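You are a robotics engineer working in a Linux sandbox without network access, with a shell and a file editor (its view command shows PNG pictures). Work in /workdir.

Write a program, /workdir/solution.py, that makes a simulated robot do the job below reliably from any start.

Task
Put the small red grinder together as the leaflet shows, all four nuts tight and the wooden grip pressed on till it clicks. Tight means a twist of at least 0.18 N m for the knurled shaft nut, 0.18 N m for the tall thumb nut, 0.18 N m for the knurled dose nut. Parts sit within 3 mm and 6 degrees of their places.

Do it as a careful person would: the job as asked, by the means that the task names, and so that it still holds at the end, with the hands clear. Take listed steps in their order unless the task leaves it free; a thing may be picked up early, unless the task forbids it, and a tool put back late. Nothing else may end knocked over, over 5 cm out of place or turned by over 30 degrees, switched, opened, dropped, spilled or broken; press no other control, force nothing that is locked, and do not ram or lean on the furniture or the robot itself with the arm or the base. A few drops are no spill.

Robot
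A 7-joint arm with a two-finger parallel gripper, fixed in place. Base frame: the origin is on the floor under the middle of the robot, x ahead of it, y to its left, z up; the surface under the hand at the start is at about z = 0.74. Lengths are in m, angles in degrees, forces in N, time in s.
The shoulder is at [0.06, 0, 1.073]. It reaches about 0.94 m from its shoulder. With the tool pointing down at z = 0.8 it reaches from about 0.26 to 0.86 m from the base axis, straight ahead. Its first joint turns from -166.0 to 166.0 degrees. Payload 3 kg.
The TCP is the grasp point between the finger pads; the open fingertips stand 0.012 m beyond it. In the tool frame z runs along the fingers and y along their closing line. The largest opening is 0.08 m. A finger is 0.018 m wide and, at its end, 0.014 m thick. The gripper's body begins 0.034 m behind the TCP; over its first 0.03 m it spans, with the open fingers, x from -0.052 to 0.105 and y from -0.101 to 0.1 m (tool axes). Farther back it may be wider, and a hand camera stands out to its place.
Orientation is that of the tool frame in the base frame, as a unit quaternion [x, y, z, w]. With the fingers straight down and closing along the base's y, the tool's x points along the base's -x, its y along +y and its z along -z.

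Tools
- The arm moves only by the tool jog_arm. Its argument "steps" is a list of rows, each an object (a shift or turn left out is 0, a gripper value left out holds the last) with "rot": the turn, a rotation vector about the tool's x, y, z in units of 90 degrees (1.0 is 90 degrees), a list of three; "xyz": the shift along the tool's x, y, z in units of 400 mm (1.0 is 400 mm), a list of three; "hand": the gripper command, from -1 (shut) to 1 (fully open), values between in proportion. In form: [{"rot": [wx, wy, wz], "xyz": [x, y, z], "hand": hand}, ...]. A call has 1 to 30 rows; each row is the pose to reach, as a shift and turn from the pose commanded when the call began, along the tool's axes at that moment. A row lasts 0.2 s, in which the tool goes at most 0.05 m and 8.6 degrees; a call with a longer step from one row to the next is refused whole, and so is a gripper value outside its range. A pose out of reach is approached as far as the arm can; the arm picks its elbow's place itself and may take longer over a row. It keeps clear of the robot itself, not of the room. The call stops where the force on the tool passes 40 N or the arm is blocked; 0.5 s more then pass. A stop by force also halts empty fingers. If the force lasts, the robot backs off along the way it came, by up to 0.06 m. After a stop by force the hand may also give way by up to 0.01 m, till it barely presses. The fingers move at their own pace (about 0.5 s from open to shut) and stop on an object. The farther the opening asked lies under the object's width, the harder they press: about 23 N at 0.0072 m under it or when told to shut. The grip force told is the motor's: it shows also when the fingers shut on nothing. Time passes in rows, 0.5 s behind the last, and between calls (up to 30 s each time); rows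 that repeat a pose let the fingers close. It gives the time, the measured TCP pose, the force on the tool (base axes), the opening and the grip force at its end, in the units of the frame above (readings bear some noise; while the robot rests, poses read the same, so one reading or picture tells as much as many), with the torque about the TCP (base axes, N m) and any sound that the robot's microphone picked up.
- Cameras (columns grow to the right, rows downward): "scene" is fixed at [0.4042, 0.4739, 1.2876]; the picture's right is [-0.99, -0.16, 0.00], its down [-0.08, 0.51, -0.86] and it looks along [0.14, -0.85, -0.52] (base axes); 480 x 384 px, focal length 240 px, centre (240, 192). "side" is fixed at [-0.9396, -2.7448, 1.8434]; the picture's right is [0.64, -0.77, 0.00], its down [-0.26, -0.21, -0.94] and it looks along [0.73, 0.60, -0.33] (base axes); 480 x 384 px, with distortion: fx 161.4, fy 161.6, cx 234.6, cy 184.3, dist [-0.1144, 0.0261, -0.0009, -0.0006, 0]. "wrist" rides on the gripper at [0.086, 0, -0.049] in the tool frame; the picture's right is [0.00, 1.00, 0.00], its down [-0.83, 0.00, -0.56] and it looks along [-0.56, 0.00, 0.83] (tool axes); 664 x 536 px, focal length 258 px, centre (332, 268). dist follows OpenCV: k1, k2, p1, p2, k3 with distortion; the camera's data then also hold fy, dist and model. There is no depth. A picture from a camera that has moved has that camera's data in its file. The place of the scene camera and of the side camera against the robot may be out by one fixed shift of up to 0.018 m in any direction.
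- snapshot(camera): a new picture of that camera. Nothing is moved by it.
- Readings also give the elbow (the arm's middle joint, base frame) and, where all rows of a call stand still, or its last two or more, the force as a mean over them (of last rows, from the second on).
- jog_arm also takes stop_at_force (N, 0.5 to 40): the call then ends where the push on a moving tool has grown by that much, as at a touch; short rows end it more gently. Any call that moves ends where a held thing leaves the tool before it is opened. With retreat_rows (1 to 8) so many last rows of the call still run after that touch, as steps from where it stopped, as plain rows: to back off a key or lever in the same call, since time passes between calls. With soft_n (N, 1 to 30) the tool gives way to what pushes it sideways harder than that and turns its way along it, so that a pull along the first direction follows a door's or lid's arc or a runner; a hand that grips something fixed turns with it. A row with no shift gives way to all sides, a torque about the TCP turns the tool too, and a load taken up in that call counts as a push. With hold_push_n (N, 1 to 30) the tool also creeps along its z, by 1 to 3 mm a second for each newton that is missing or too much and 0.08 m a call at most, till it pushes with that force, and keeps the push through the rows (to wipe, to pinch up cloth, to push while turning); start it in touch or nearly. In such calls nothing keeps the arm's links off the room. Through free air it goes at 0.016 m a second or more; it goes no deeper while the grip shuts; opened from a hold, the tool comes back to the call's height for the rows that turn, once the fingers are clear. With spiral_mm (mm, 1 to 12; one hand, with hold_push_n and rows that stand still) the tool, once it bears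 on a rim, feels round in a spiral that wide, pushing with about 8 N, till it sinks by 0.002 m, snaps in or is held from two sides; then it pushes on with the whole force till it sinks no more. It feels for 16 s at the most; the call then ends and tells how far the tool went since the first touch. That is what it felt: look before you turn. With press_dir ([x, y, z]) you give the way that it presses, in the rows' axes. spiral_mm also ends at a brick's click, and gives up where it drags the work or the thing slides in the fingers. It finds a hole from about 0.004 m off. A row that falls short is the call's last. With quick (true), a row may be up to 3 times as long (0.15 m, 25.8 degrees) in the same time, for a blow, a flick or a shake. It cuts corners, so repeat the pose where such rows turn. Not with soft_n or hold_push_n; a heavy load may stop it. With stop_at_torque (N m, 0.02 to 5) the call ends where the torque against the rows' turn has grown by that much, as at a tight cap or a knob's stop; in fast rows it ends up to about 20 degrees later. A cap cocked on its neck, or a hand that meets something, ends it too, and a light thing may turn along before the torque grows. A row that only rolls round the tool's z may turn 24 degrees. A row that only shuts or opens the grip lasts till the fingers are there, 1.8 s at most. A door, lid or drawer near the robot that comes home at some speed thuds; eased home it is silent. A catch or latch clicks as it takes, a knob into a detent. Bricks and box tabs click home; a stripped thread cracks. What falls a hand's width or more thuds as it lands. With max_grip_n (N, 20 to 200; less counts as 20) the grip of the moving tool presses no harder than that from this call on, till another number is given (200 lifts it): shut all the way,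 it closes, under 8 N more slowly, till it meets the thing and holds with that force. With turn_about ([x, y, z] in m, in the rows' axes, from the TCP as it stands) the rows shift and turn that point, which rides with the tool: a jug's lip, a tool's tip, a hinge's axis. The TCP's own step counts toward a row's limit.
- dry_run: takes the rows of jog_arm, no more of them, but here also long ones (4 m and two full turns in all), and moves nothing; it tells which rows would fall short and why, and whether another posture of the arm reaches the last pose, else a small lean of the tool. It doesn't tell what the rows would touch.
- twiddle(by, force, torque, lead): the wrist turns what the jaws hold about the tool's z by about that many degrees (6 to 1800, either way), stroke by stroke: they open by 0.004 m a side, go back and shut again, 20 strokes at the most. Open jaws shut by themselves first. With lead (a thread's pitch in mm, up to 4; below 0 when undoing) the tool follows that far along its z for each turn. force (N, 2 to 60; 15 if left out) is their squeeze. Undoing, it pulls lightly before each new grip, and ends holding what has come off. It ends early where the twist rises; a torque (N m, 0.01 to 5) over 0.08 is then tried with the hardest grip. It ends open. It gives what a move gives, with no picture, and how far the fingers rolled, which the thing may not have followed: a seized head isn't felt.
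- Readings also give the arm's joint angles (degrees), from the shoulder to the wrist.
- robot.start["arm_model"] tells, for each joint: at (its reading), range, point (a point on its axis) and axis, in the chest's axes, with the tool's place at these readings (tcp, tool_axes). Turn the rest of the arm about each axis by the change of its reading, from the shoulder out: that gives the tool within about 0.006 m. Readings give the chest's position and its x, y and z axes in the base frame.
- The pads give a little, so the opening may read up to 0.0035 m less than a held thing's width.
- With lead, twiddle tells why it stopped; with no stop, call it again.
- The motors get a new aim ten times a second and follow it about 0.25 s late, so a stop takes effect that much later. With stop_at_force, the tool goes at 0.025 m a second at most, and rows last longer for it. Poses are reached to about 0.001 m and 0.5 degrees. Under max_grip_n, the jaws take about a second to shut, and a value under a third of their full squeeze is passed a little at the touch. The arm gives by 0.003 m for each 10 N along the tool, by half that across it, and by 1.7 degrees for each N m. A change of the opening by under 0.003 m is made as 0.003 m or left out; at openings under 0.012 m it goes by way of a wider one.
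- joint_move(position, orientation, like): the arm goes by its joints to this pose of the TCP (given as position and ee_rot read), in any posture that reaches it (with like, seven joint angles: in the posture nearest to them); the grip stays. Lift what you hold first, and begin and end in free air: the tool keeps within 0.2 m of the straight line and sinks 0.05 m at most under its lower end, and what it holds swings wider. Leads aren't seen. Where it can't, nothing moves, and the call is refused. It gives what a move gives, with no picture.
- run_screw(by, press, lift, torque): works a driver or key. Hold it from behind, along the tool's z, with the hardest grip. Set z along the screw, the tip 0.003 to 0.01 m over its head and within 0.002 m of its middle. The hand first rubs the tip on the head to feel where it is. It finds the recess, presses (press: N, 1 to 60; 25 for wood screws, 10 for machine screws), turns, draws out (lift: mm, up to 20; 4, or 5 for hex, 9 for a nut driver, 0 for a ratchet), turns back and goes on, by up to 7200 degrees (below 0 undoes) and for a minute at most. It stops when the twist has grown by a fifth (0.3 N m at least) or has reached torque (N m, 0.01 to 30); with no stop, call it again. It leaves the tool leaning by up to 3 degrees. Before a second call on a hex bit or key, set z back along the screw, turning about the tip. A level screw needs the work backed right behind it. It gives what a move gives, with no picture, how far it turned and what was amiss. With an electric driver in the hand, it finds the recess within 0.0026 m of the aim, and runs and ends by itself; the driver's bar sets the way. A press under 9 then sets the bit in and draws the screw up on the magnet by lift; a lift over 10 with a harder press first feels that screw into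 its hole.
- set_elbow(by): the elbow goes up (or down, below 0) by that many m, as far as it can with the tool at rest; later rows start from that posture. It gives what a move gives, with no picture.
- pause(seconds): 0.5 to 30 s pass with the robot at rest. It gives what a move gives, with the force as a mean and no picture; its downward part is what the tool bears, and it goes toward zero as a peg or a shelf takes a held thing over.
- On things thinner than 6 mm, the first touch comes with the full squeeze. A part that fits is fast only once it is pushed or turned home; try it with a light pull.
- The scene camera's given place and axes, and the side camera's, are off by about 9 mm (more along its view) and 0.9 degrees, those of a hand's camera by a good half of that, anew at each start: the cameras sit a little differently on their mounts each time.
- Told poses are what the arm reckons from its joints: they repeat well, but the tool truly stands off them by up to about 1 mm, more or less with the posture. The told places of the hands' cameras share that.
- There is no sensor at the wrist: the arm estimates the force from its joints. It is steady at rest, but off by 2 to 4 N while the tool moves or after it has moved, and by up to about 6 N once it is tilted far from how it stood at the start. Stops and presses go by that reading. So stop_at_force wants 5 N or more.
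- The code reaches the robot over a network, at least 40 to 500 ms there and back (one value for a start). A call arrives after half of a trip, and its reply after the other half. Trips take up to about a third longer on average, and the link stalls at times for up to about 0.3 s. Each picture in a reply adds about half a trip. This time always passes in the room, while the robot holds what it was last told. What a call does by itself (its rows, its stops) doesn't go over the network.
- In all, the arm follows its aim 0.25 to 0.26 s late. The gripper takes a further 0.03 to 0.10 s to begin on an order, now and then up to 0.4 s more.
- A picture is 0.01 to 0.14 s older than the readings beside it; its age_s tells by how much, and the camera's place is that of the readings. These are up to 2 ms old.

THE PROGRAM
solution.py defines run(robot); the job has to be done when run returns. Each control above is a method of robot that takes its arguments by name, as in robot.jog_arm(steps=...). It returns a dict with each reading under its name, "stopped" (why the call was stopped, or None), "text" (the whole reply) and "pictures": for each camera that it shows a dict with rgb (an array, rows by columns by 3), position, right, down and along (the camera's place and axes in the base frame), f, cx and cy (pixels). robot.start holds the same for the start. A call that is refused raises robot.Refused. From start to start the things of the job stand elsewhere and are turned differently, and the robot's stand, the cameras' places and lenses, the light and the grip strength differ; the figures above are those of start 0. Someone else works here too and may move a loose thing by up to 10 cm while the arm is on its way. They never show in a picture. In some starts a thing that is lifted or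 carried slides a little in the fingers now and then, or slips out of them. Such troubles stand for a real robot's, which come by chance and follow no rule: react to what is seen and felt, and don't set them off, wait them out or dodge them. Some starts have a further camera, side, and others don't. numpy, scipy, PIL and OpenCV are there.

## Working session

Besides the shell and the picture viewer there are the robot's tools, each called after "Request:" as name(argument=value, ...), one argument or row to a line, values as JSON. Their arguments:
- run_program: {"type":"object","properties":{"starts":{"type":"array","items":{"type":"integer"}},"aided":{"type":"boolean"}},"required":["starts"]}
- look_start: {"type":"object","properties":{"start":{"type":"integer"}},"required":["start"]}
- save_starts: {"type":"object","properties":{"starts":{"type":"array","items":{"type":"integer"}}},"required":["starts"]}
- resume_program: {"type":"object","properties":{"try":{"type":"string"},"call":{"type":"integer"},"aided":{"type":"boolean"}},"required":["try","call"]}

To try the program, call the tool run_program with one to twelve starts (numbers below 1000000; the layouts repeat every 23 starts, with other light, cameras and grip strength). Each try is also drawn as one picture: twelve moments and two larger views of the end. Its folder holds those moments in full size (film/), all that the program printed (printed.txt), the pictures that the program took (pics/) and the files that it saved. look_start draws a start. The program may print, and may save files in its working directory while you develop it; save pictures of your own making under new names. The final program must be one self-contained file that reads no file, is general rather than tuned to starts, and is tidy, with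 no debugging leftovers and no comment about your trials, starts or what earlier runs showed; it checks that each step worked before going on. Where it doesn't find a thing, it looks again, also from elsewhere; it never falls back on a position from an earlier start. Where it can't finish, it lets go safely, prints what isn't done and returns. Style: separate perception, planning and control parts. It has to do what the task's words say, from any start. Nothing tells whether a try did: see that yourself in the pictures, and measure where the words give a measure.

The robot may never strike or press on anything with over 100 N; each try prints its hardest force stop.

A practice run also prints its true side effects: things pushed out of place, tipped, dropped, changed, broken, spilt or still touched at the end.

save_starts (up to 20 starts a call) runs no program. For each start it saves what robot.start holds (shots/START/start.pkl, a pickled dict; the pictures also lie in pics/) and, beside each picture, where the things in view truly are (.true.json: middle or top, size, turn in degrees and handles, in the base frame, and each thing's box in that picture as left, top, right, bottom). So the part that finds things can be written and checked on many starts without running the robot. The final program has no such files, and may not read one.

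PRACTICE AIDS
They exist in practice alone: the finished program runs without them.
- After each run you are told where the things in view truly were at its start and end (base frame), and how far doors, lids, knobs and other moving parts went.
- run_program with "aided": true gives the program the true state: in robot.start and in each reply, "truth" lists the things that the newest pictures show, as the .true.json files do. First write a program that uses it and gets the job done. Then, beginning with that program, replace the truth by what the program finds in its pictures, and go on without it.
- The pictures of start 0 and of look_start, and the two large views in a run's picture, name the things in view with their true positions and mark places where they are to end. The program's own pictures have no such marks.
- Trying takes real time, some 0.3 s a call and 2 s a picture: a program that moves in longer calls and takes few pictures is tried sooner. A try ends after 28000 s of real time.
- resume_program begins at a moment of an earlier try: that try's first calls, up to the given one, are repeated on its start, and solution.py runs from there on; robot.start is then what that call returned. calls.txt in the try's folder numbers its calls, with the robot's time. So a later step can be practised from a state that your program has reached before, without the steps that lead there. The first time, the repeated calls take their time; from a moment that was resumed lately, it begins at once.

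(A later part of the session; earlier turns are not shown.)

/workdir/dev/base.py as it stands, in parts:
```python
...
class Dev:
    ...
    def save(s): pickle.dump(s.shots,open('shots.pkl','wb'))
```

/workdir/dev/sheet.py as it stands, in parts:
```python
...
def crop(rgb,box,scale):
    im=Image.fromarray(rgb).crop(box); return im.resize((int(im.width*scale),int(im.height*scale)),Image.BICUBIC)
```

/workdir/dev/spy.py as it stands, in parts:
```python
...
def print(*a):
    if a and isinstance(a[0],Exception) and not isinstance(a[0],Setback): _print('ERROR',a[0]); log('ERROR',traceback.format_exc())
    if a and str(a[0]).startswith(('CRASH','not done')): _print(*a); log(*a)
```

Request:
run_program(
  starts=[216,197,199,200,201,202,203,204,205,207,208,221],
)

```text
start 216: the program ran to its end; ended at 2521 s after 976 calls; force stops 0; side effects: none; picture: runs/043_start216/film.png
truly, at the start (base frame, m): burr carrier middle [0.257, 0.364, 0.747], turned 60.0 degrees; burr ring middle [0.418, 0.581, 0.744], turned 33.0 degrees; coil spring middle [0.385, 0.644, 0.751], turned -159.0 degrees; coil spring middle [0.536, 0.604, 0.751], turned -165.0 degrees; burr housing middle [0.436, 0.738, 0.765], turned -88.0 degrees; amber hopper middle [0.466, 0.399, 0.789], turned -61.0 degrees; finger guard middle [0.622, 0.688, 0.778], turned -61.0 degrees; large hopper lid middle [0.478, 0.08, 0.755], turned -1.0 degrees; doser star middle [0.639, 0.228, 0.75], turned 170.0 degrees; dose plate middle [0.388, -0.041, 0.747], turned 172.0 degrees; doser sweeper middle [0.545, 0.173, 0.746], turned -169.0 degrees; doser glass middle [0.528, -0.143, 0.779], turned 27.0 degrees; small doser lid middle [0.332, -0.2, 0.755], turned -142.0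 degrees; grounds tray middle [0.3, 0.106, 0.748], turned -89.0 degrees; knurled shaft nut middle [0.279, 0.736, 0.747], turned 1.0 degrees; tall thumb nut middle [0.211, 0.196, 0.753], turned 177.0 degrees
truly, at the end (base frame, m): burr housing middle [0.475, 0.27, 0.912], turned -91.0 degrees; amber hopper middle [0.476, 0.27, 0.973], turned -111.0 degrees; large hopper lid middle [0.476, 0.27, 1.031], turned 49.0 degrees; doser star middle [0.363, 0.27, 0.85], turned -29.0 degrees; dose plate middle [0.364, 0.27, 0.867], turned -39.0 degrees; doser glass middle [0.361, 0.269, 0.879], turned -88.0 degrees; small doser lid middle [0.363, 0.27, 0.927], turned -52.0 degrees; grounds tray middle [0.339, 0.269, 0.764], turned 90.0 degrees; tall thumb nut middle [0.475, 0.216, 0.932], turned -56.0 degrees; wooden lever grip middle [0.363, 0.18, 0.849], turned -47.0 degrees
truly, parts that move: brown carton left top flap turns from 90 (shut) to 0 (open) degrees: 0 at the start, 0 to 0 on the way, 0 at the end; brown carton back top flap turns from 90 (shut) to 0 (open) degrees: 0 at the start, 0 to 0 on the way, 0 at the end
the doser star is not where it was
something is not where it was

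start 197: the program ran to its end; ended at 2509 s after 868 calls; force stops 0; side effects: none; picture: runs/043_start197/film.png
truly, at the start (base frame, m): burr carrier middle [0.17, 0.802, 0.747], turned -37.0 degrees; burr ring middle [0.066, 0.52, 0.744], turned 141.0 degrees; coil spring middle [0.19, 0.453, 0.751], turned -140.0 degrees; coil spring middle [0.101, 0.493, 0.747], turned 56.0 degrees; burr housing middle [0.04, 0.687, 0.765], turned 133.0 degrees; amber hopper middle [0.407, 0.588, 0.789], turned -175.0 degrees; finger guard middle [0.26, 0.735, 0.778], turned -107.0 degrees; large hopper lid middle [0.485, 0.383, 0.755], turned 56.0 degrees; doser star middle [0.619, 0.324, 0.75], turned -47.0 degrees; dose plate middle [0.531, 0.207, 0.747], turned -60.0 degrees; doser sweeper middle [0.414, 0.097, 0.746], turned 86.0 degrees; doser glass middle [0.684, 0.227, 0.779], turned 48.0 degrees; small doser lid middle [0.528, 0.059, 0.755], turned 31.0 degrees; grounds tray middle [0.312, 0.21, 0.748], turned -49.0 degrees; knurled shaft nut middle [-0.083, 0.696, 0.747], turned 127.0 degrees; tall thumb nut middle [0.243, 0.546, 0.753], turned 56.0 degrees
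truly, at the end (base frame, m): coil spring middle [0.395, 0.417, 0.896], turned -41.0 degrees; burr housing middle [0.357, 0.456, 0.912], turned -46.0 degrees; amber hopper middle [0.357, 0.457, 0.973], turned -110.0 degrees; large hopper lid middle [0.357, 0.456, 1.031], turned 1.0 degrees; doser glass middle [0.277, 0.375, 0.879], turned -44.0 degrees; small doser lid middle [0.279, 0.377, 0.927], turned 56.0 degrees; grounds tray middle [0.261, 0.359, 0.764], turned -45.0 degrees; tall thumb nut middle [0.319, 0.494, 0.932], turned 77.0 degrees; tall thumb nut middle [0.395, 0.418, 0.932], turned -12.0 degrees; wooden lever grip middle [0.342, 0.313, 0.849], turned -55.0 degrees

start 199: the program ran to its end; ended at 2348 s after 862 calls; force stops 0; side effects: none; picture: runs/043_start199/film.png
truly, at the start (base frame, m): burr carrier middle [0.303, 0.747, 0.747], turned -18.0 degrees; burr ring middle [0.228, 0.252, 0.744], turned 117.0 degrees; coil spring middle [0.129, 0.449, 0.751], turned 38.0 degrees; coil spring middle [0.195, 0.761, 0.751], turned -152.0 degrees; burr housing middle [0.154, 0.66, 0.765], turned -55.0 degrees; amber hopper middle [0.305, 0.579, 0.789], turned 60.0 degrees; finger guard middle [0.017, 0.756, 0.778], turned 170.0 degrees; large hopper lid middle [0.532, 0.361, 0.755], turned -47.0 degrees; doser star middle [0.494, 0.538, 0.75], turned -105.0 degrees; dose plate middle [0.426, 0.274, 0.747], turned -116.0 degrees; doser sweeper middle [0.417, 0.103, 0.746], turned 48.0 degrees; doser glass middle [0.616, 0.213, 0.779], turned -24.0 degrees; small doser lid middle [0.577, 0.076, 0.755], turned -131.0 degrees; grounds tray middle [0.334, 0.186, 0.748], turned -43.0 degrees; knurled shaft nut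 middle [0.102, 0.817, 0.747], turned -179.0 degrees; tall thumb nut middle [0.034, 0.575, 0.753], turned -161.0 degrees
truly, at the end (base frame, m): burr ring middle [0.357, 0.456, 0.897], turned 142.0 degrees; coil spring middle [0.395, 0.418, 0.896], turned -177.0 degrees; burr housing middle [0.357, 0.457, 0.912], turned -46.0 degrees; amber hopper middle [0.358, 0.457, 0.973], turned 75.0 degrees; finger guard middle [0.357, 0.457, 0.975], turned 138.0 degrees; large hopper lid middle [0.358, 0.458, 1.031], turned -72.0 degrees; doser star middle [0.278, 0.378, 0.85], turned 135.0 degrees; dose plate middle [0.278, 0.378, 0.867], turned 59.0 degrees; doser sweeper middle [0.278, 0.377, 0.88], turned 135.0 degrees; doser glass middle [0.276, 0.376, 0.879], turned -45.0 degrees; small doser lid middle [0.279, 0.377, 0.927], turned -116.0 degrees; grounds tray middle [0.261, 0.359, 0.764], turned 135.0 degrees; tall thumb nut middle [0.395, 0.418, 0.932], turned -10.0 degrees; tall thumb nut middle [0.319, 0.494, 0.932], turned -9.0 degrees; knurled dose nut middle [0.278, 0.377, 0.895], turned -39.0 degrees; wooden lever grip middle [0.341, 0.313, 0.849], turned -65.0 degrees

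start 200: the program ran to its end; ended at 2390 s after 887 calls; force stops 0; side effects: none; picture: runs/043_start200/film.png
truly, at the start (base frame, m): burr carrier middle [0.785, -0.043, 0.747], turned 180.0 degrees; burr ring middle [0.529, 0.246, 0.744], turned 156.0 degrees; coil spring middle [0.478, 0.159, 0.751], turned -46.0 degrees; burr housing middle [0.636, 0.386, 0.765], turned -89.0 degrees; amber hopper middle [0.398, 0.01, 0.789], turned -100.0 degrees; finger guard middle [0.74, 0.455, 0.778], turned -148.0 degrees; large hopper lid middle [0.67, -0.167, 0.755], turned -86.0 degrees; doser star middle [0.539, -0.138, 0.75], turned -87.0 degrees; dose plate middle [0.461, -0.273, 0.747], turned -108.0 degrees; doser sweeper middle [0.514, -0.394, 0.746], turned 37.0 degrees; doser glass middle [0.673, -0.304, 0.779], turned -163.0 degrees; small doser lid middle [0.401, -0.417, 0.755], turned 154.0 degrees; grounds tray middle [0.42, -0.156, 0.748], turned 102.0 degrees; knurled shaft nut middle [0.502, 0.545, 0.747], turned -91.0 degrees; tall thumb nut middle [0.443, 0.483, 0.753], turned -68.0 degrees; tall thumb nut middle [0.471, 0.345, 0.753], turned 68.0 degrees
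truly, at the end (base frame, m): coil spring middle [0.626, 0.074, 0.896], turned -35.0 degrees; coil spring middle [0.625, -0.035, 0.896], turned 82.0 degrees; burr housing middle [0.625, 0.019, 0.912], turned -90.0 degrees; amber hopper middle [0.625, 0.02, 0.973], turned -49.0 degrees; large hopper lid middle [0.625, 0.02, 1.031], turned -126.0 degrees; doser star middle [0.512, 0.02, 0.85], turned -150.0 degrees; dose plate middle [0.513, 0.02, 0.867], turned -9.0 degrees; doser glass middle [0.511, 0.019, 0.879], turned -89.0 degrees; small doser lid middle [0.514, 0.019, 0.927], turned -177.0 degrees; grounds tray middle [0.489, 0.019, 0.764], turned 90.0 degrees; tall thumb nut middle [0.625, 0.074, 0.932], turned 96.0 degrees; wooden lever grip middle [0.513, -0.07, 0.849], turned -81.0 degrees
truly, parts that move: brown carton back top flap turns from 90 (shut) to 0 (open) degrees: 0 at the start, 0 to 0 on the way, 0 at the end
the burr housing has slipped
the burr housing has slipped

start 201: the program ran to its end; ended at 2812 s after 984 calls; force stops 0; side effects: none; picture: runs/043_start201/film.png
truly, at the start (base frame, m): burr carrier middle [0.655, 0.364, 0.747], turned -79.0 degrees; burr ring middle [0.19, 0.481, 0.744], turned -108.0 degrees; burr housing middle [0.299, 0.613, 0.765], turned 169.0 degrees; amber hopper middle [0.519, 0.468, 0.789], turned -124.0 degrees; finger guard middle [0.266, 0.387, 0.778], turned 145.0 degrees; large hopper lid middle [0.754, 0.138, 0.755], turned -30.0 degrees; doser star middle [0.746, 0.307, 0.75], turned -126.0 degrees; dose plate middle [0.686, 0.013, 0.747], turned -134.0 degrees; doser sweeper middle [0.814, -0.053, 0.746], turned -49.0 degrees; doser glass middle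 [0.866, 0.057, 0.779], turned -61.0 degrees; small doser lid middle [0.718, -0.179, 0.755], turned 35.0 degrees; grounds tray middle [0.567, 0.056, 0.748], turned 134.0 degrees; knurled shaft nut middle [0.3, 0.318, 0.747], turned -57.0 degrees; tall thumb nut middle [0.349, 0.175, 0.753], turned 123.0 degrees; tall thumb nut middle [0.458, 0.312, 0.753], turned 45.0 degrees; knurled dose nut middle [0.602, -0.07, 0.749], turned -98.0 degrees
truly, at the end (base frame, m): burr carrier middle [0.568, 0.243, 0.892], turned -45.0 degrees; burr housing middle [0.57, 0.245, 0.912], turned -45.0 degrees; amber hopper middle [0.57, 0.244, 0.973], turned 177.0 degrees; finger guard middle [0.57, 0.244, 0.975], turned 109.0 degrees; large hopper lid middle [0.57, 0.244, 1.031], turned -84.0 degrees; doser star middle [0.49, 0.165, 0.85], turned 16.0 degrees; dose plate middle [0.49, 0.165, 0.867], turned 20.0 degrees; doser glass middle [0.489, 0.164, 0.879], turned -45.0 degrees; small doser lid middle [0.49, 0.165, 0.927], turned 60.0 degrees; grounds tray middle [0.472, 0.148, 0.764], turned 135.0 degrees; tall thumb nut middle [0.607, 0.206, 0.932], turned 5.0 degrees; tall thumb nut middle [0.531, 0.282, 0.932], turned 80.0 degrees; wooden lever grip middle [0.554, 0.101, 0.849], turned -44.0 degrees
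the hopper has slipped
the hopper has slipped
the grounds tray is not where it was

start 202: the program ran to its end; ended at 2714 s after 893 calls; force stops 0; side effects: none; picture: runs/043_start202/film.png
truly, at the start (base frame, m): burr carrier middle [0.466, 0.563, 0.747], turned -86.0 degrees; burr ring middle [0.151, 0.449, 0.744], turned 120.0 degrees; burr housing middle [0.016, 0.763, 0.765], turned -99.0 degrees; amber hopper middle [0.199, 0.572, 0.79], turned -172.0 degrees; finger guard middle [0.238, 0.738, 0.778], turned 147.0 degrees; large hopper lid middle [0.439, 0.276, 0.755], turned -35.0 degrees; doser star middle [0.447, 0.09, 0.75], turned 30.0 degrees; dose plate middle [0.522, 0.177, 0.747], turned 156.0 degrees; doser sweeper middle [0.627, 0.078, 0.746], turned -134.0 degrees; doser glass middle [0.653, 0.203, 0.779], turned -35.0 degrees; small doser lid middle [0.539, -0.015, 0.755], turned 84.0 degrees; grounds tray middle [0.332, 0.182, 0.748], turned -45.0 degrees; knurled shaft nut middle [0.037, 0.592, 0.747], turned 173.0 degrees; tall thumb nut middle [0.103, 0.359, 0.753], turned 146.0 degrees; tall thumb nut middle [0.316, 0.254, 0.751], turned -25.0 degrees; knurled dose nut middle [0.254, 0.233, 0.749], turned 77.0 degrees
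truly, at the end (base frame, m): coil spring middle [0.396, 0.418, 0.896], turned -93.0 degrees; burr housing middle [0.358, 0.457, 0.912], turned -45.0 degrees; amber hopper middle [0.357, 0.456, 0.973], turned 163.0 degrees; large hopper lid middle [0.357, 0.456, 1.031], turned 49.0 degrees; doser glass middle [0.276, 0.375, 0.879], turned -45.0 degrees; small doser lid middle [0.278, 0.377, 0.927], turned 109.0 degrees; grounds tray middle [0.261, 0.359, 0.764], turned -45.0 degrees; tall thumb nut middle [0.395, 0.418, 0.932], turned 32.0 degrees; tall thumb nut middle [0.319, 0.494, 0.932], turned -157.0 degrees; wooden lever grip middle [0.342, 0.313, 0.849], turned -34.0 degrees

start 203: the program ran to its end; ended at 2414 s after 904 calls; force stops 0; side effects: none; picture: runs/043_start203/film.png
truly, at the start (base frame, m): burr carrier middle [0.468, -0.237, 0.747], turned 14.0 degrees; burr ring middle [0.712, -0.385, 0.744], turned 134.0 degrees; coil spring middle [0.682, -0.249, 0.751], turned 139.0 degrees; coil spring middle [0.519, -0.3, 0.751], turned -162.0 degrees; burr housing middle [0.665, 0.07, 0.765], turned 20.0 degrees; amber hopper middle [0.615, -0.457, 0.789], turned -78.0 degrees; finger guard middle [0.792, -0.326, 0.778], turned 142.0 degrees; large hopper lid middle [0.335, -0.609, 0.755], turned -138.0 degrees; doser star middle [0.264, -0.51, 0.75], turned -59.0 degrees; dose plate middle [0.314, -0.244, 0.747], turned -115.0 degrees; doser sweeper middle [0.017, -0.597, 0.746], turned 121.0 degrees; doser glass middle [0.202, -0.735, 0.779], turned -170.0 degrees; small doser lid middle [0.109, -0.551, 0.755], turned 57.0 degrees; grounds tray middle [0.179, -0.413, 0.748], turned -130.0 degrees; knurled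 shaft nut middle [0.667, -0.07, 0.747], turned 74.0 degrees; tall thumb nut middle [0.77, -0.133, 0.753], turned 27.0 degrees
truly, at the end (base frame, m): coil spring middle [0.418, -0.466, 0.896], turned 124.0 degrees; coil spring middle [0.494, -0.39, 0.896], turned -36.0 degrees; burr housing middle [0.456, -0.428, 0.912], turned -135.0 degrees; amber hopper middle [0.457, -0.429, 0.973], turned -42.0 degrees; large hopper lid middle [0.457, -0.428, 1.031], turned -54.0 degrees; doser glass middle [0.376, -0.348, 0.879], turned -135.0 degrees; small doser lid middle [0.378, -0.349, 0.927], turned 92.0 degrees; grounds tray middle [0.36, -0.331, 0.764], turned -135.0 degrees; tall thumb nut middle [0.418, -0.466, 0.932], turned -90.0 degrees; tall thumb nut middle [0.494, -0.39, 0.932], turned -110.0 degrees; wooden lever grip middle [0.313, -0.412, 0.849], turned -101.0 degrees
the sweeper is not where it was
something is not where it was

start 204: the program ran to its end; ended at 2254 s after 851 calls; force stops 0; side effects: none; picture: runs/043_start204/film.png
truly, at the start (base frame, m): burr carrier middle [0.646, 0.396, 0.747], turned -127.0 degrees; burr ring middle [0.54, 0.014, 0.744], turned 31.0 degrees; coil spring middle [0.513, 0.251, 0.751], turned -27.0 degrees; coil spring middle [0.584, 0.074, 0.751], turned 82.0 degrees; burr housing middle [0.697, 0.264, 0.765], turned 165.0 degrees; amber hopper middle [0.893, 0.103, 0.789], turned 15.0 degrees; finger guard middle [0.744, 0.444, 0.778], turned 47.0 degrees; large hopper lid middle [0.849, -0.229, 0.755], turned 5.0 degrees; doser star middle [0.7, -0.178, 0.75], turned -85.0 degrees; dose plate middle [0.729, -0.273, 0.747], turned -92.0 degrees; doser sweeper middle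 [0.587, -0.134, 0.746], turned -177.0 degrees; doser glass middle [0.75, -0.477, 0.779], turned 108.0 degrees; small doser lid middle [0.623, -0.454, 0.755], turned -154.0 degrees; grounds tray middle [0.58, -0.21, 0.748], turned -90.0 degrees; knurled shaft nut middle [0.627, 0.108, 0.747], turned 92.0 degrees; tall thumb nut middle [0.726, 0.17, 0.753], turned -68.0 degrees
truly, at the end (base frame, m): coil spring middle [0.776, 0.024, 0.896], turned 53.0 degrees; burr housing middle [0.775, -0.03, 0.912], turned -90.0 degrees; amber hopper middle [0.776, -0.03, 0.973], turned 24.0 degrees; large hopper lid middle [0.776, -0.03, 1.031], turned -16.0 degrees; doser glass middle [0.661, -0.031, 0.879], turned -89.0 degrees; small doser lid middle [0.663, -0.031, 0.927], turned -125.0 degrees; grounds tray middle [0.638, -0.029, 0.764], turned -90.0 degrees; tall thumb nut middle [0.775, -0.084, 0.932], turned -82.0 degrees; tall thumb nut middle [0.775, 0.024, 0.932], turned 71.0 degrees; wooden lever grip middle [0.663, -0.12, 0.849], turned -79.0 degrees
the finger guard has slipped

start 205: the program ran to its end; ended at 2667 s after 1076 calls; force stops 0; side effects: none; picture: runs/043_start205/film.png
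truly, at the start (base frame, m): burr carrier middle [0.444, 0.662, 0.747], turned 14.0 degrees; burr ring middle [0.099, 0.723, 0.744], turned -120.0 degrees; coil spring middle [0.266, 0.485, 0.751], turned 127.0 degrees; burr housing middle [0.22, 0.591, 0.765], turned -73.0 degrees; amber hopper middle [0.416, 0.483, 0.79], turned -171.0 degrees; finger guard middle [0.33, 0.69, 0.778], turned 99.0 degrees; large hopper lid middle [0.7, 0.261, 0.755], turned -51.0 degrees; doser star middle [0.632, 0.488, 0.75], turned 152.0 degrees; dose plate middle [0.634, 0.14, 0.747], turned 162.0 degrees; doser sweeper middle [0.731, -0.01, 0.746], turned -28.0 degrees; doser glass middle [0.86, 0.131, 0.779], turned -106.0 degrees; small doser lid middle [0.644, -0.052, 0.755], turned -53.0 degrees; grounds tray middle [0.467, 0.136, 0.748], turned -152.0 degrees; knurled shaft nut middle [0.187, 0.776, 0.747], turned 101.0 degrees; tall thumb nut middle [0.328, 0.167, 0.752], turned 51.0 degrees; tall thumb nut middle [0.293, 0.353, 0.753], turned 42.0 degrees
truly, at the end (base frame, m): burr housing middle [0.499, 0.386, 0.912], turned -45.0 degrees; amber hopper middle [0.499, 0.385, 0.973], turned -176.0 degrees; large hopper lid middle [0.499, 0.386, 1.031], turned 24.0 degrees; doser star middle [0.419, 0.306, 0.85], turned -106.0 degrees; dose plate middle [0.42, 0.306, 0.867], turned -37.0 degrees; doser glass middle [0.418, 0.304, 0.879], turned -45.0 degrees; small doser lid middle [0.42, 0.306, 0.927], turned -8.0 degrees; grounds tray middle [0.401, 0.289, 0.764], turned 135.0 degrees; tall thumb nut middle [0.537, 0.347, 0.932], turned 61.0 degrees; tall thumb nut middle [0.46, 0.424, 0.932], turned 67.0 degrees; wooden lever grip middle [0.483, 0.243,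 0.849], turned 1.0 degrees
the burr carrier has slipped
the burr housing has slipped
the dose plate has slipped
the dose nut is not where it was
something is not where it was
the finger guard has slipped
the finger guard has slipped

start 207: the program ran to its end; ended at 2871 s after 1093 calls; force stops 0; side effects: none; picture: runs/043_start207/film.png
truly, at the start (base frame, m): burr carrier middle [0.608, -0.125, 0.747], turned 149.0 degrees; burr ring middle [0.589, 0.141, 0.744], turned 45.0 degrees; coil spring middle [0.636, -0.221, 0.747], turned 136.0 degrees; coil spring middle [0.673, 0.119, 0.747], turned -70.0 degrees; burr housing middle [0.786, 0.099, 0.765], turned -153.0 degrees; amber hopper middle [0.663, -0.304, 0.789], turned -133.0 degrees; finger guard middle [0.83, -0.153, 0.778], turned -142.0 degrees; large hopper lid middle [0.498, -0.509, 0.755], turned 138.0 degrees; doser star middle [0.447, -0.035, 0.75], turned 35.0 degrees; dose plate middle [0.332, -0.395, 0.747], turned -131.0 degrees; doser glass middle [0.322, -0.662, 0.779], turned 105.0 degrees; small doser lid middle [0.057, -0.482, 0.755], turned -107.0 degrees; grounds tray middle [0.258, -0.302, 0.748], turned -132.0 degrees; knurled shaft nut middle [0.788, -0.249, 0.747], turned 52.0 degrees; tall thumb nut middle [0.562, -0.184, 0.752], turned 13.0 degrees; tall thumb nut middle [0.63, 0.19, 0.751], turned -114.0 degrees
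truly, at the end (base frame, m): coil spring middle [0.565, -0.248, 0.896], turned -120.0 degrees; coil spring middle [0.489, -0.325, 0.896], turned 50.0 degrees; burr housing middle [0.527, -0.287, 0.912], turned -135.0 degrees; amber hopper middle [0.527, -0.287, 0.973], turned 116.0 degrees; large hopper lid middle [0.528, -0.287, 1.031], turned -127.0 degrees; doser glass middle [0.447, -0.206, 0.879], turned -136.0 degrees; small doser lid middle [0.448, -0.208, 0.927], turned -72.0 degrees; grounds tray middle [0.43, -0.191, 0.764], turned 45.0 degrees; tall thumb nut middle [0.565, -0.248, 0.932], turned 36.0 degrees; tall thumb nut middle [0.489, -0.325, 0.932], turned 71.0 degrees; wooden lever grip middle [0.384, -0.271, 0.849], turned -125.0 degrees
something is not where it was
the burr housing has slipped
the dose plate has slipped
the finger guard has slipped
the finger guard has slipped

start 208: the program ran to its end; ended at 2763 s after 1069 calls; force stops 0; side effects: none; picture: runs/043_start208/film.png
truly, at the start (base frame, m): burr carrier middle [0.497, 0.696, 0.747], turned -40.0 degrees; burr ring middle [0.309, 0.453, 0.744], turned 27.0 degrees; coil spring middle [0.227, 0.422, 0.761], turned -146.0 degrees; burr housing middle [0.229, 0.678, 0.765], turned -153.0 degrees; amber hopper middle [0.39, 0.554, 0.789], turned 46.0 degrees; finger guard middle [0.211, 0.818, 0.778], turned 54.0 degrees; large hopper lid middle [0.67, 0.395, 0.755], turned -46.0 degrees; doser star middle [0.54, 0.068, 0.75], turned 124.0 degrees; dose plate middle [0.565, 0.608, 0.747], turned 1.0 degrees; doser sweeper middle [0.596, 0.252, 0.746], turned -161.0 degrees; doser glass middle [0.742, 0.297, 0.779], turned -37.0 degrees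; small doser lid middle [0.681, 0.1, 0.755], turned -134.0 degrees; grounds tray middle [0.487, 0.183, 0.748], turned 137.0 degrees; knurled shaft nut middle [0.011, 0.626, 0.747], turned -139.0 degrees; tall thumb nut middle [0.107, 0.467, 0.753], turned 23.0 degrees; tall thumb nut middle [0.244, 0.463, 0.753], turned 147.0 degrees
truly, at the end (base frame, m): burr housing middle [0.499, 0.456, 0.912], turned -46.0 degrees; amber hopper middle [0.499, 0.456, 0.973], turned 31.0 degrees; large hopper lid middle [0.499, 0.456, 1.031], turned -62.0 degrees; doser star middle [0.419, 0.377, 0.85], turned -105.0 degrees; dose plate middle [0.42, 0.377, 0.867], turned 83.0 degrees; doser glass middle [0.418, 0.375, 0.879], turned -45.0 degrees; small doser lid middle [0.42, 0.378, 0.927], turned -90.0 degrees; grounds tray middle [0.403, 0.359, 0.764], turned 135.0 degrees; tall thumb nut middle [0.537, 0.418, 0.932], turned -34.0 degrees; tall thumb nut middle [0.46, 0.494, 0.932], turned 140.0 degrees; wooden lever grip middle [0.483, 0.313, 0.849], turned -62.0 degrees
something is not where it was
the spring has slipped
something is not where it was
the thumb nut cannot be placed as it is held
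the arm was stopped on its way
the arm was stopped on its way

start 221: the program ran to its end; ended at 2351 s after 873 calls; force stops 0; side effects: none; picture: runs/043_start221/film.png
truly, at the start (base frame, m): burr carrier middle [0.412, 0.499, 0.747], turned 99.0 degrees; burr ring middle [0.295, 0.562, 0.744], turned 47.0 degrees; burr housing middle [0.301, 0.707, 0.765], turned -42.0 degrees; amber hopper middle [0.535, 0.614, 0.789], turned -55.0 degrees; finger guard middle [0.459, 0.759, 0.778], turned -65.0 degrees; large hopper lid middle [0.685, 0.544, 0.755], turned 59.0 degrees; doser star middle [0.867, 0.082, 0.75], turned -135.0 degrees; dose plate middle [0.75, 0.201, 0.747], turned -30.0 degrees; doser sweeper middle [0.849, 0.19, 0.746], turned 46.0 degrees; doser glass middle [0.669, 0.055, 0.779], turned -48.0 degrees; small doser lid middle [0.706, 0.307, 0.755], turned -34.0 degrees; grounds tray middle [0.57, 0.248, 0.748], turned -46.0 degrees; knurled shaft nut middle [0.115, 0.705, 0.747], turned -103.0 degrees; tall thumb nut middle [0.327, 0.549, 0.753], turned -125.0 degrees; tall thumb nut middle [0.387, 0.586, 0.753], turned 15.0 degrees; knurled dose nut middle [0.657, 0.211, 0.749], turned 130.0 degrees
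truly, at the end (base frame, m): coil spring middle [0.53, 0.495, 0.896], turned 126.0 degrees; burr housing middle [0.57, 0.457, 0.912], turned -45.0 degrees; amber hopper middle [0.57, 0.457, 0.973], turned -60.0 degrees; large hopper lid middle [0.57, 0.457, 1.031], turned -76.0 degrees; dose plate middle [0.491, 0.377, 0.867], turned 104.0 degrees; doser glass middle [0.489, 0.375, 0.879], turned -44.0 degrees; small doser lid middle [0.491, 0.377, 0.927], turned -39.0 degrees; grounds tray middle [0.472, 0.36, 0.764], turned -45.0 degrees; tall thumb nut middle [0.531, 0.494, 0.932], turned -12.0 degrees; wooden lever grip middle [0.554, 0.313, 0.849], turned -38.0 degrees
```

```bash
cd /workdir && cmp solution.py dev/clean_043.py && echo same; python3 -m py_compile solution.py && echo compiles; ls -d runs/043_* ; ls runs/043_*216*/ | head -30; ls runs/043_*216*/film
```

```text
same
compiles
runs/043_start197
runs/043_start199
runs/043_start200
runs/043_start201
runs/043_start202
runs/043_start203
runs/043_start204
runs/043_start205
runs/043_start207
runs/043_start208
runs/043_start216
runs/043_start221
calls.txt
film
film.png
pics
printed.txt
solution.py
00_0s.png
01_41s.png
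02_125s.png
03_210s.png
04_294s.png
05_563s.png
06_773s.png
07_1270s.png
08_1490s.png
09_1781s.png
10_2191s.png
11_2521s.png
```

```bash
cd /workdir && python3 -c "
from PIL import Image
import glob
for d in sorted(glob.glob('runs/043_*'))[:2]:
    print(Image.open(d+'/film.png').size, [Image.open(f).size for f in sorted(glob.glob(d+'/film/*.png'))[-1:]])
"
for d in runs/043_*; do cmp -s $d/solution.py solution.py && echo -n "same "; echo $d; tail -n 3 $d/printed.txt | cut -c1-200; done
```

```text
(1280, 1000) [(640, 400)]
(1280, 1000) [(640, 400)]
same runs/043_start197
same runs/043_start199
same runs/043_start200
the burr housing has slipped
the burr housing has slipped
same runs/043_start201
the hopper has slipped
the hopper has slipped
the grounds tray is not where it was
same runs/043_start202
same runs/043_start203
the sweeper is not where it was
something is not where it was
same runs/043_start204
the finger guard has slipped
same runs/043_start205
something is not where it was
the finger guard has slipped
the finger guard has slipped
same runs/043_start207
the dose plate has slipped
the finger guard has slipped
the finger guard has slipped
same runs/043_start208
the thumb nut cannot be placed as it is held
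the arm was stopped on its way
the arm was stopped on its way
same runs/043_start216
the doser star is not where it was
something is not where it was
same runs/043_start221
```

View /workdir/runs/043_start208/film.png

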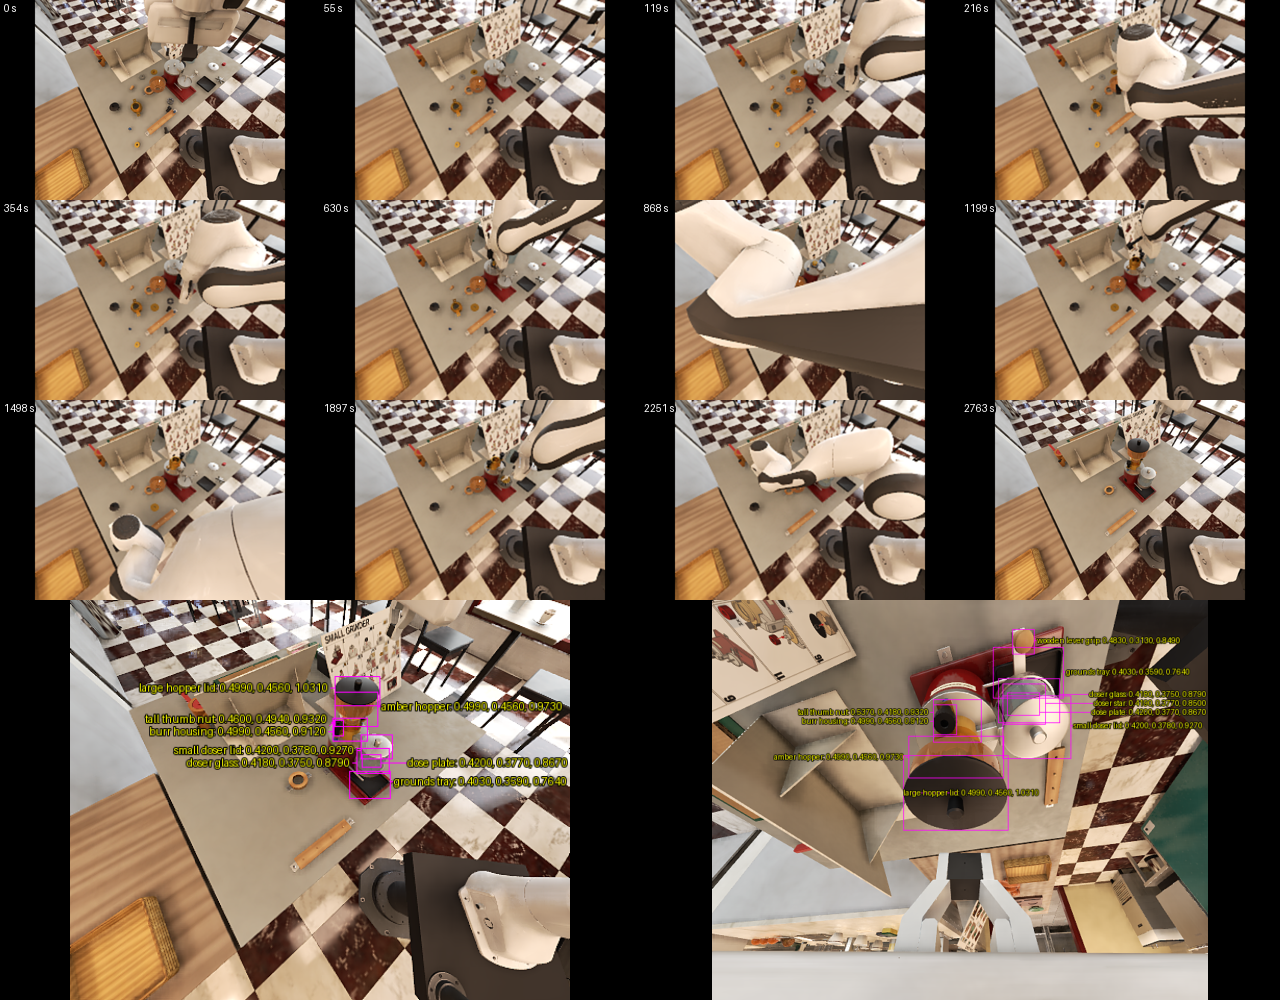

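```bash
cd /workdir && python3 -c "
from PIL import Image, ImageDraw
import glob
ds=sorted(glob.glob('runs/043_*'))
S=Image.new('RGB',(4*500,3*400))
for i,d in enumerate(ds):
    im=Image.open(d+'/film.png').crop((710,600,1210,1000)).convert('RGB')
    ImageDraw.Draw(im).text((5,385),d[-8:],fill=(255,0,0))
    S.paste(im,((i%4)*500,(i//4)*400))
S.save('v/a.png')
"
grep -c "has slipped" runs/043_*/printed.txt; cat runs/043_*/printed.txt | sort | uniq -c | sort -rn
```

```text
runs/043_start197/printed.txt:0
runs/043_start199/printed.txt:0
runs/043_start200/printed.txt:2
runs/043_start201/printed.txt:2
runs/043_start202/printed.txt:0
runs/043_start203/printed.txt:0
runs/043_start204/printed.txt:1
runs/043_start205/printed.txt:5
runs/043_start207/printed.txt:4
runs/043_start208/printed.txt:1
runs/043_start216/printed.txt:0
runs/043_start221/printed.txt:0
      6 something is not where it was
      5 the finger guard has slipped
      4 the burr housing has slipped
      2 the hopper has slipped
      2 the dose plate has slipped
      2 the arm was stopped on its way
      1 the thumb nut cannot be placed as it is held
      1 the sweeper is not where it was
      1 the spring has slipped
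      1 the grounds tray is not where it was
      1 the doser star is not where it was
      1 the dose nut is not where it was
      1 the burr carrier has slipped
```

View /workdir/v/a.png

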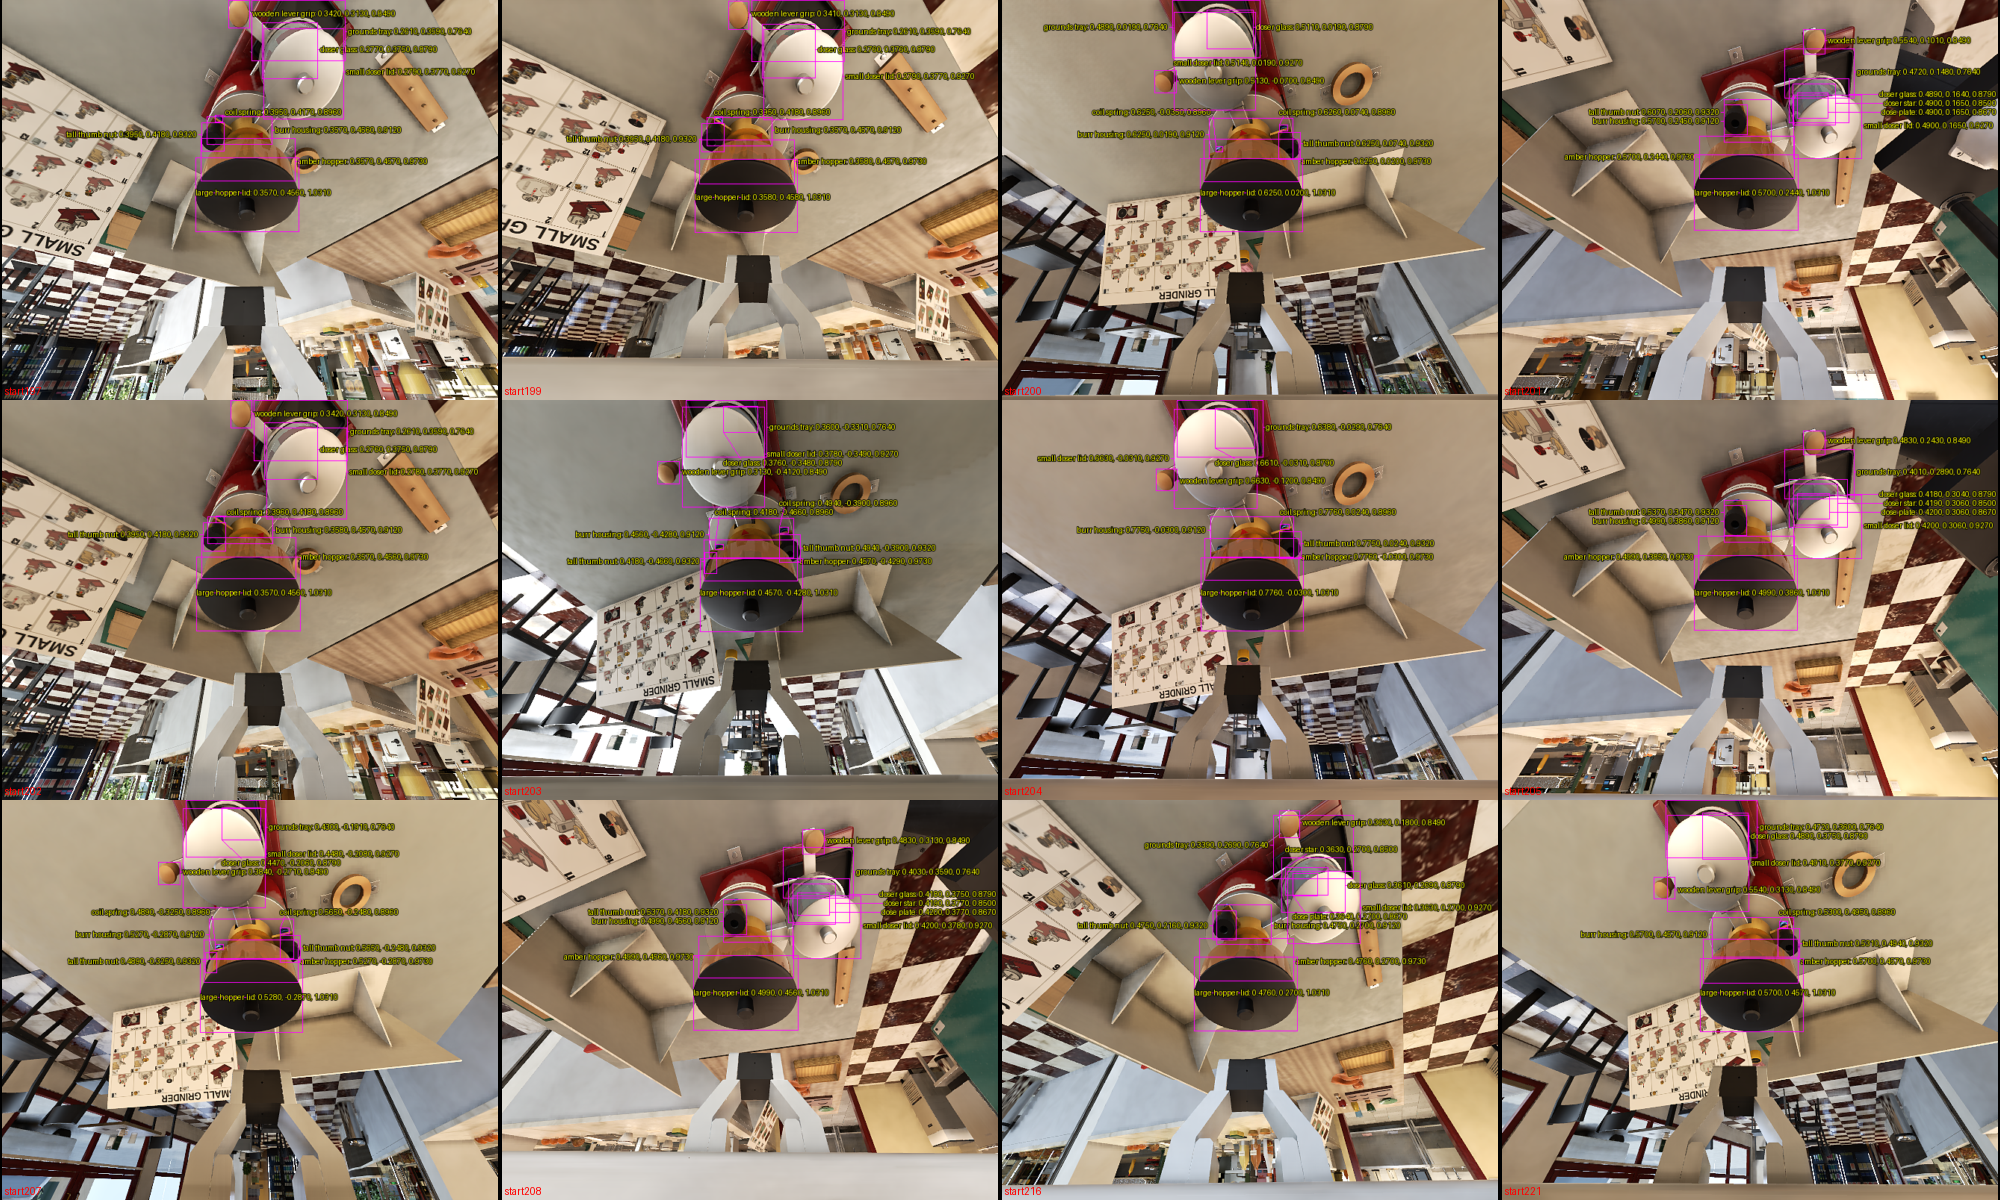

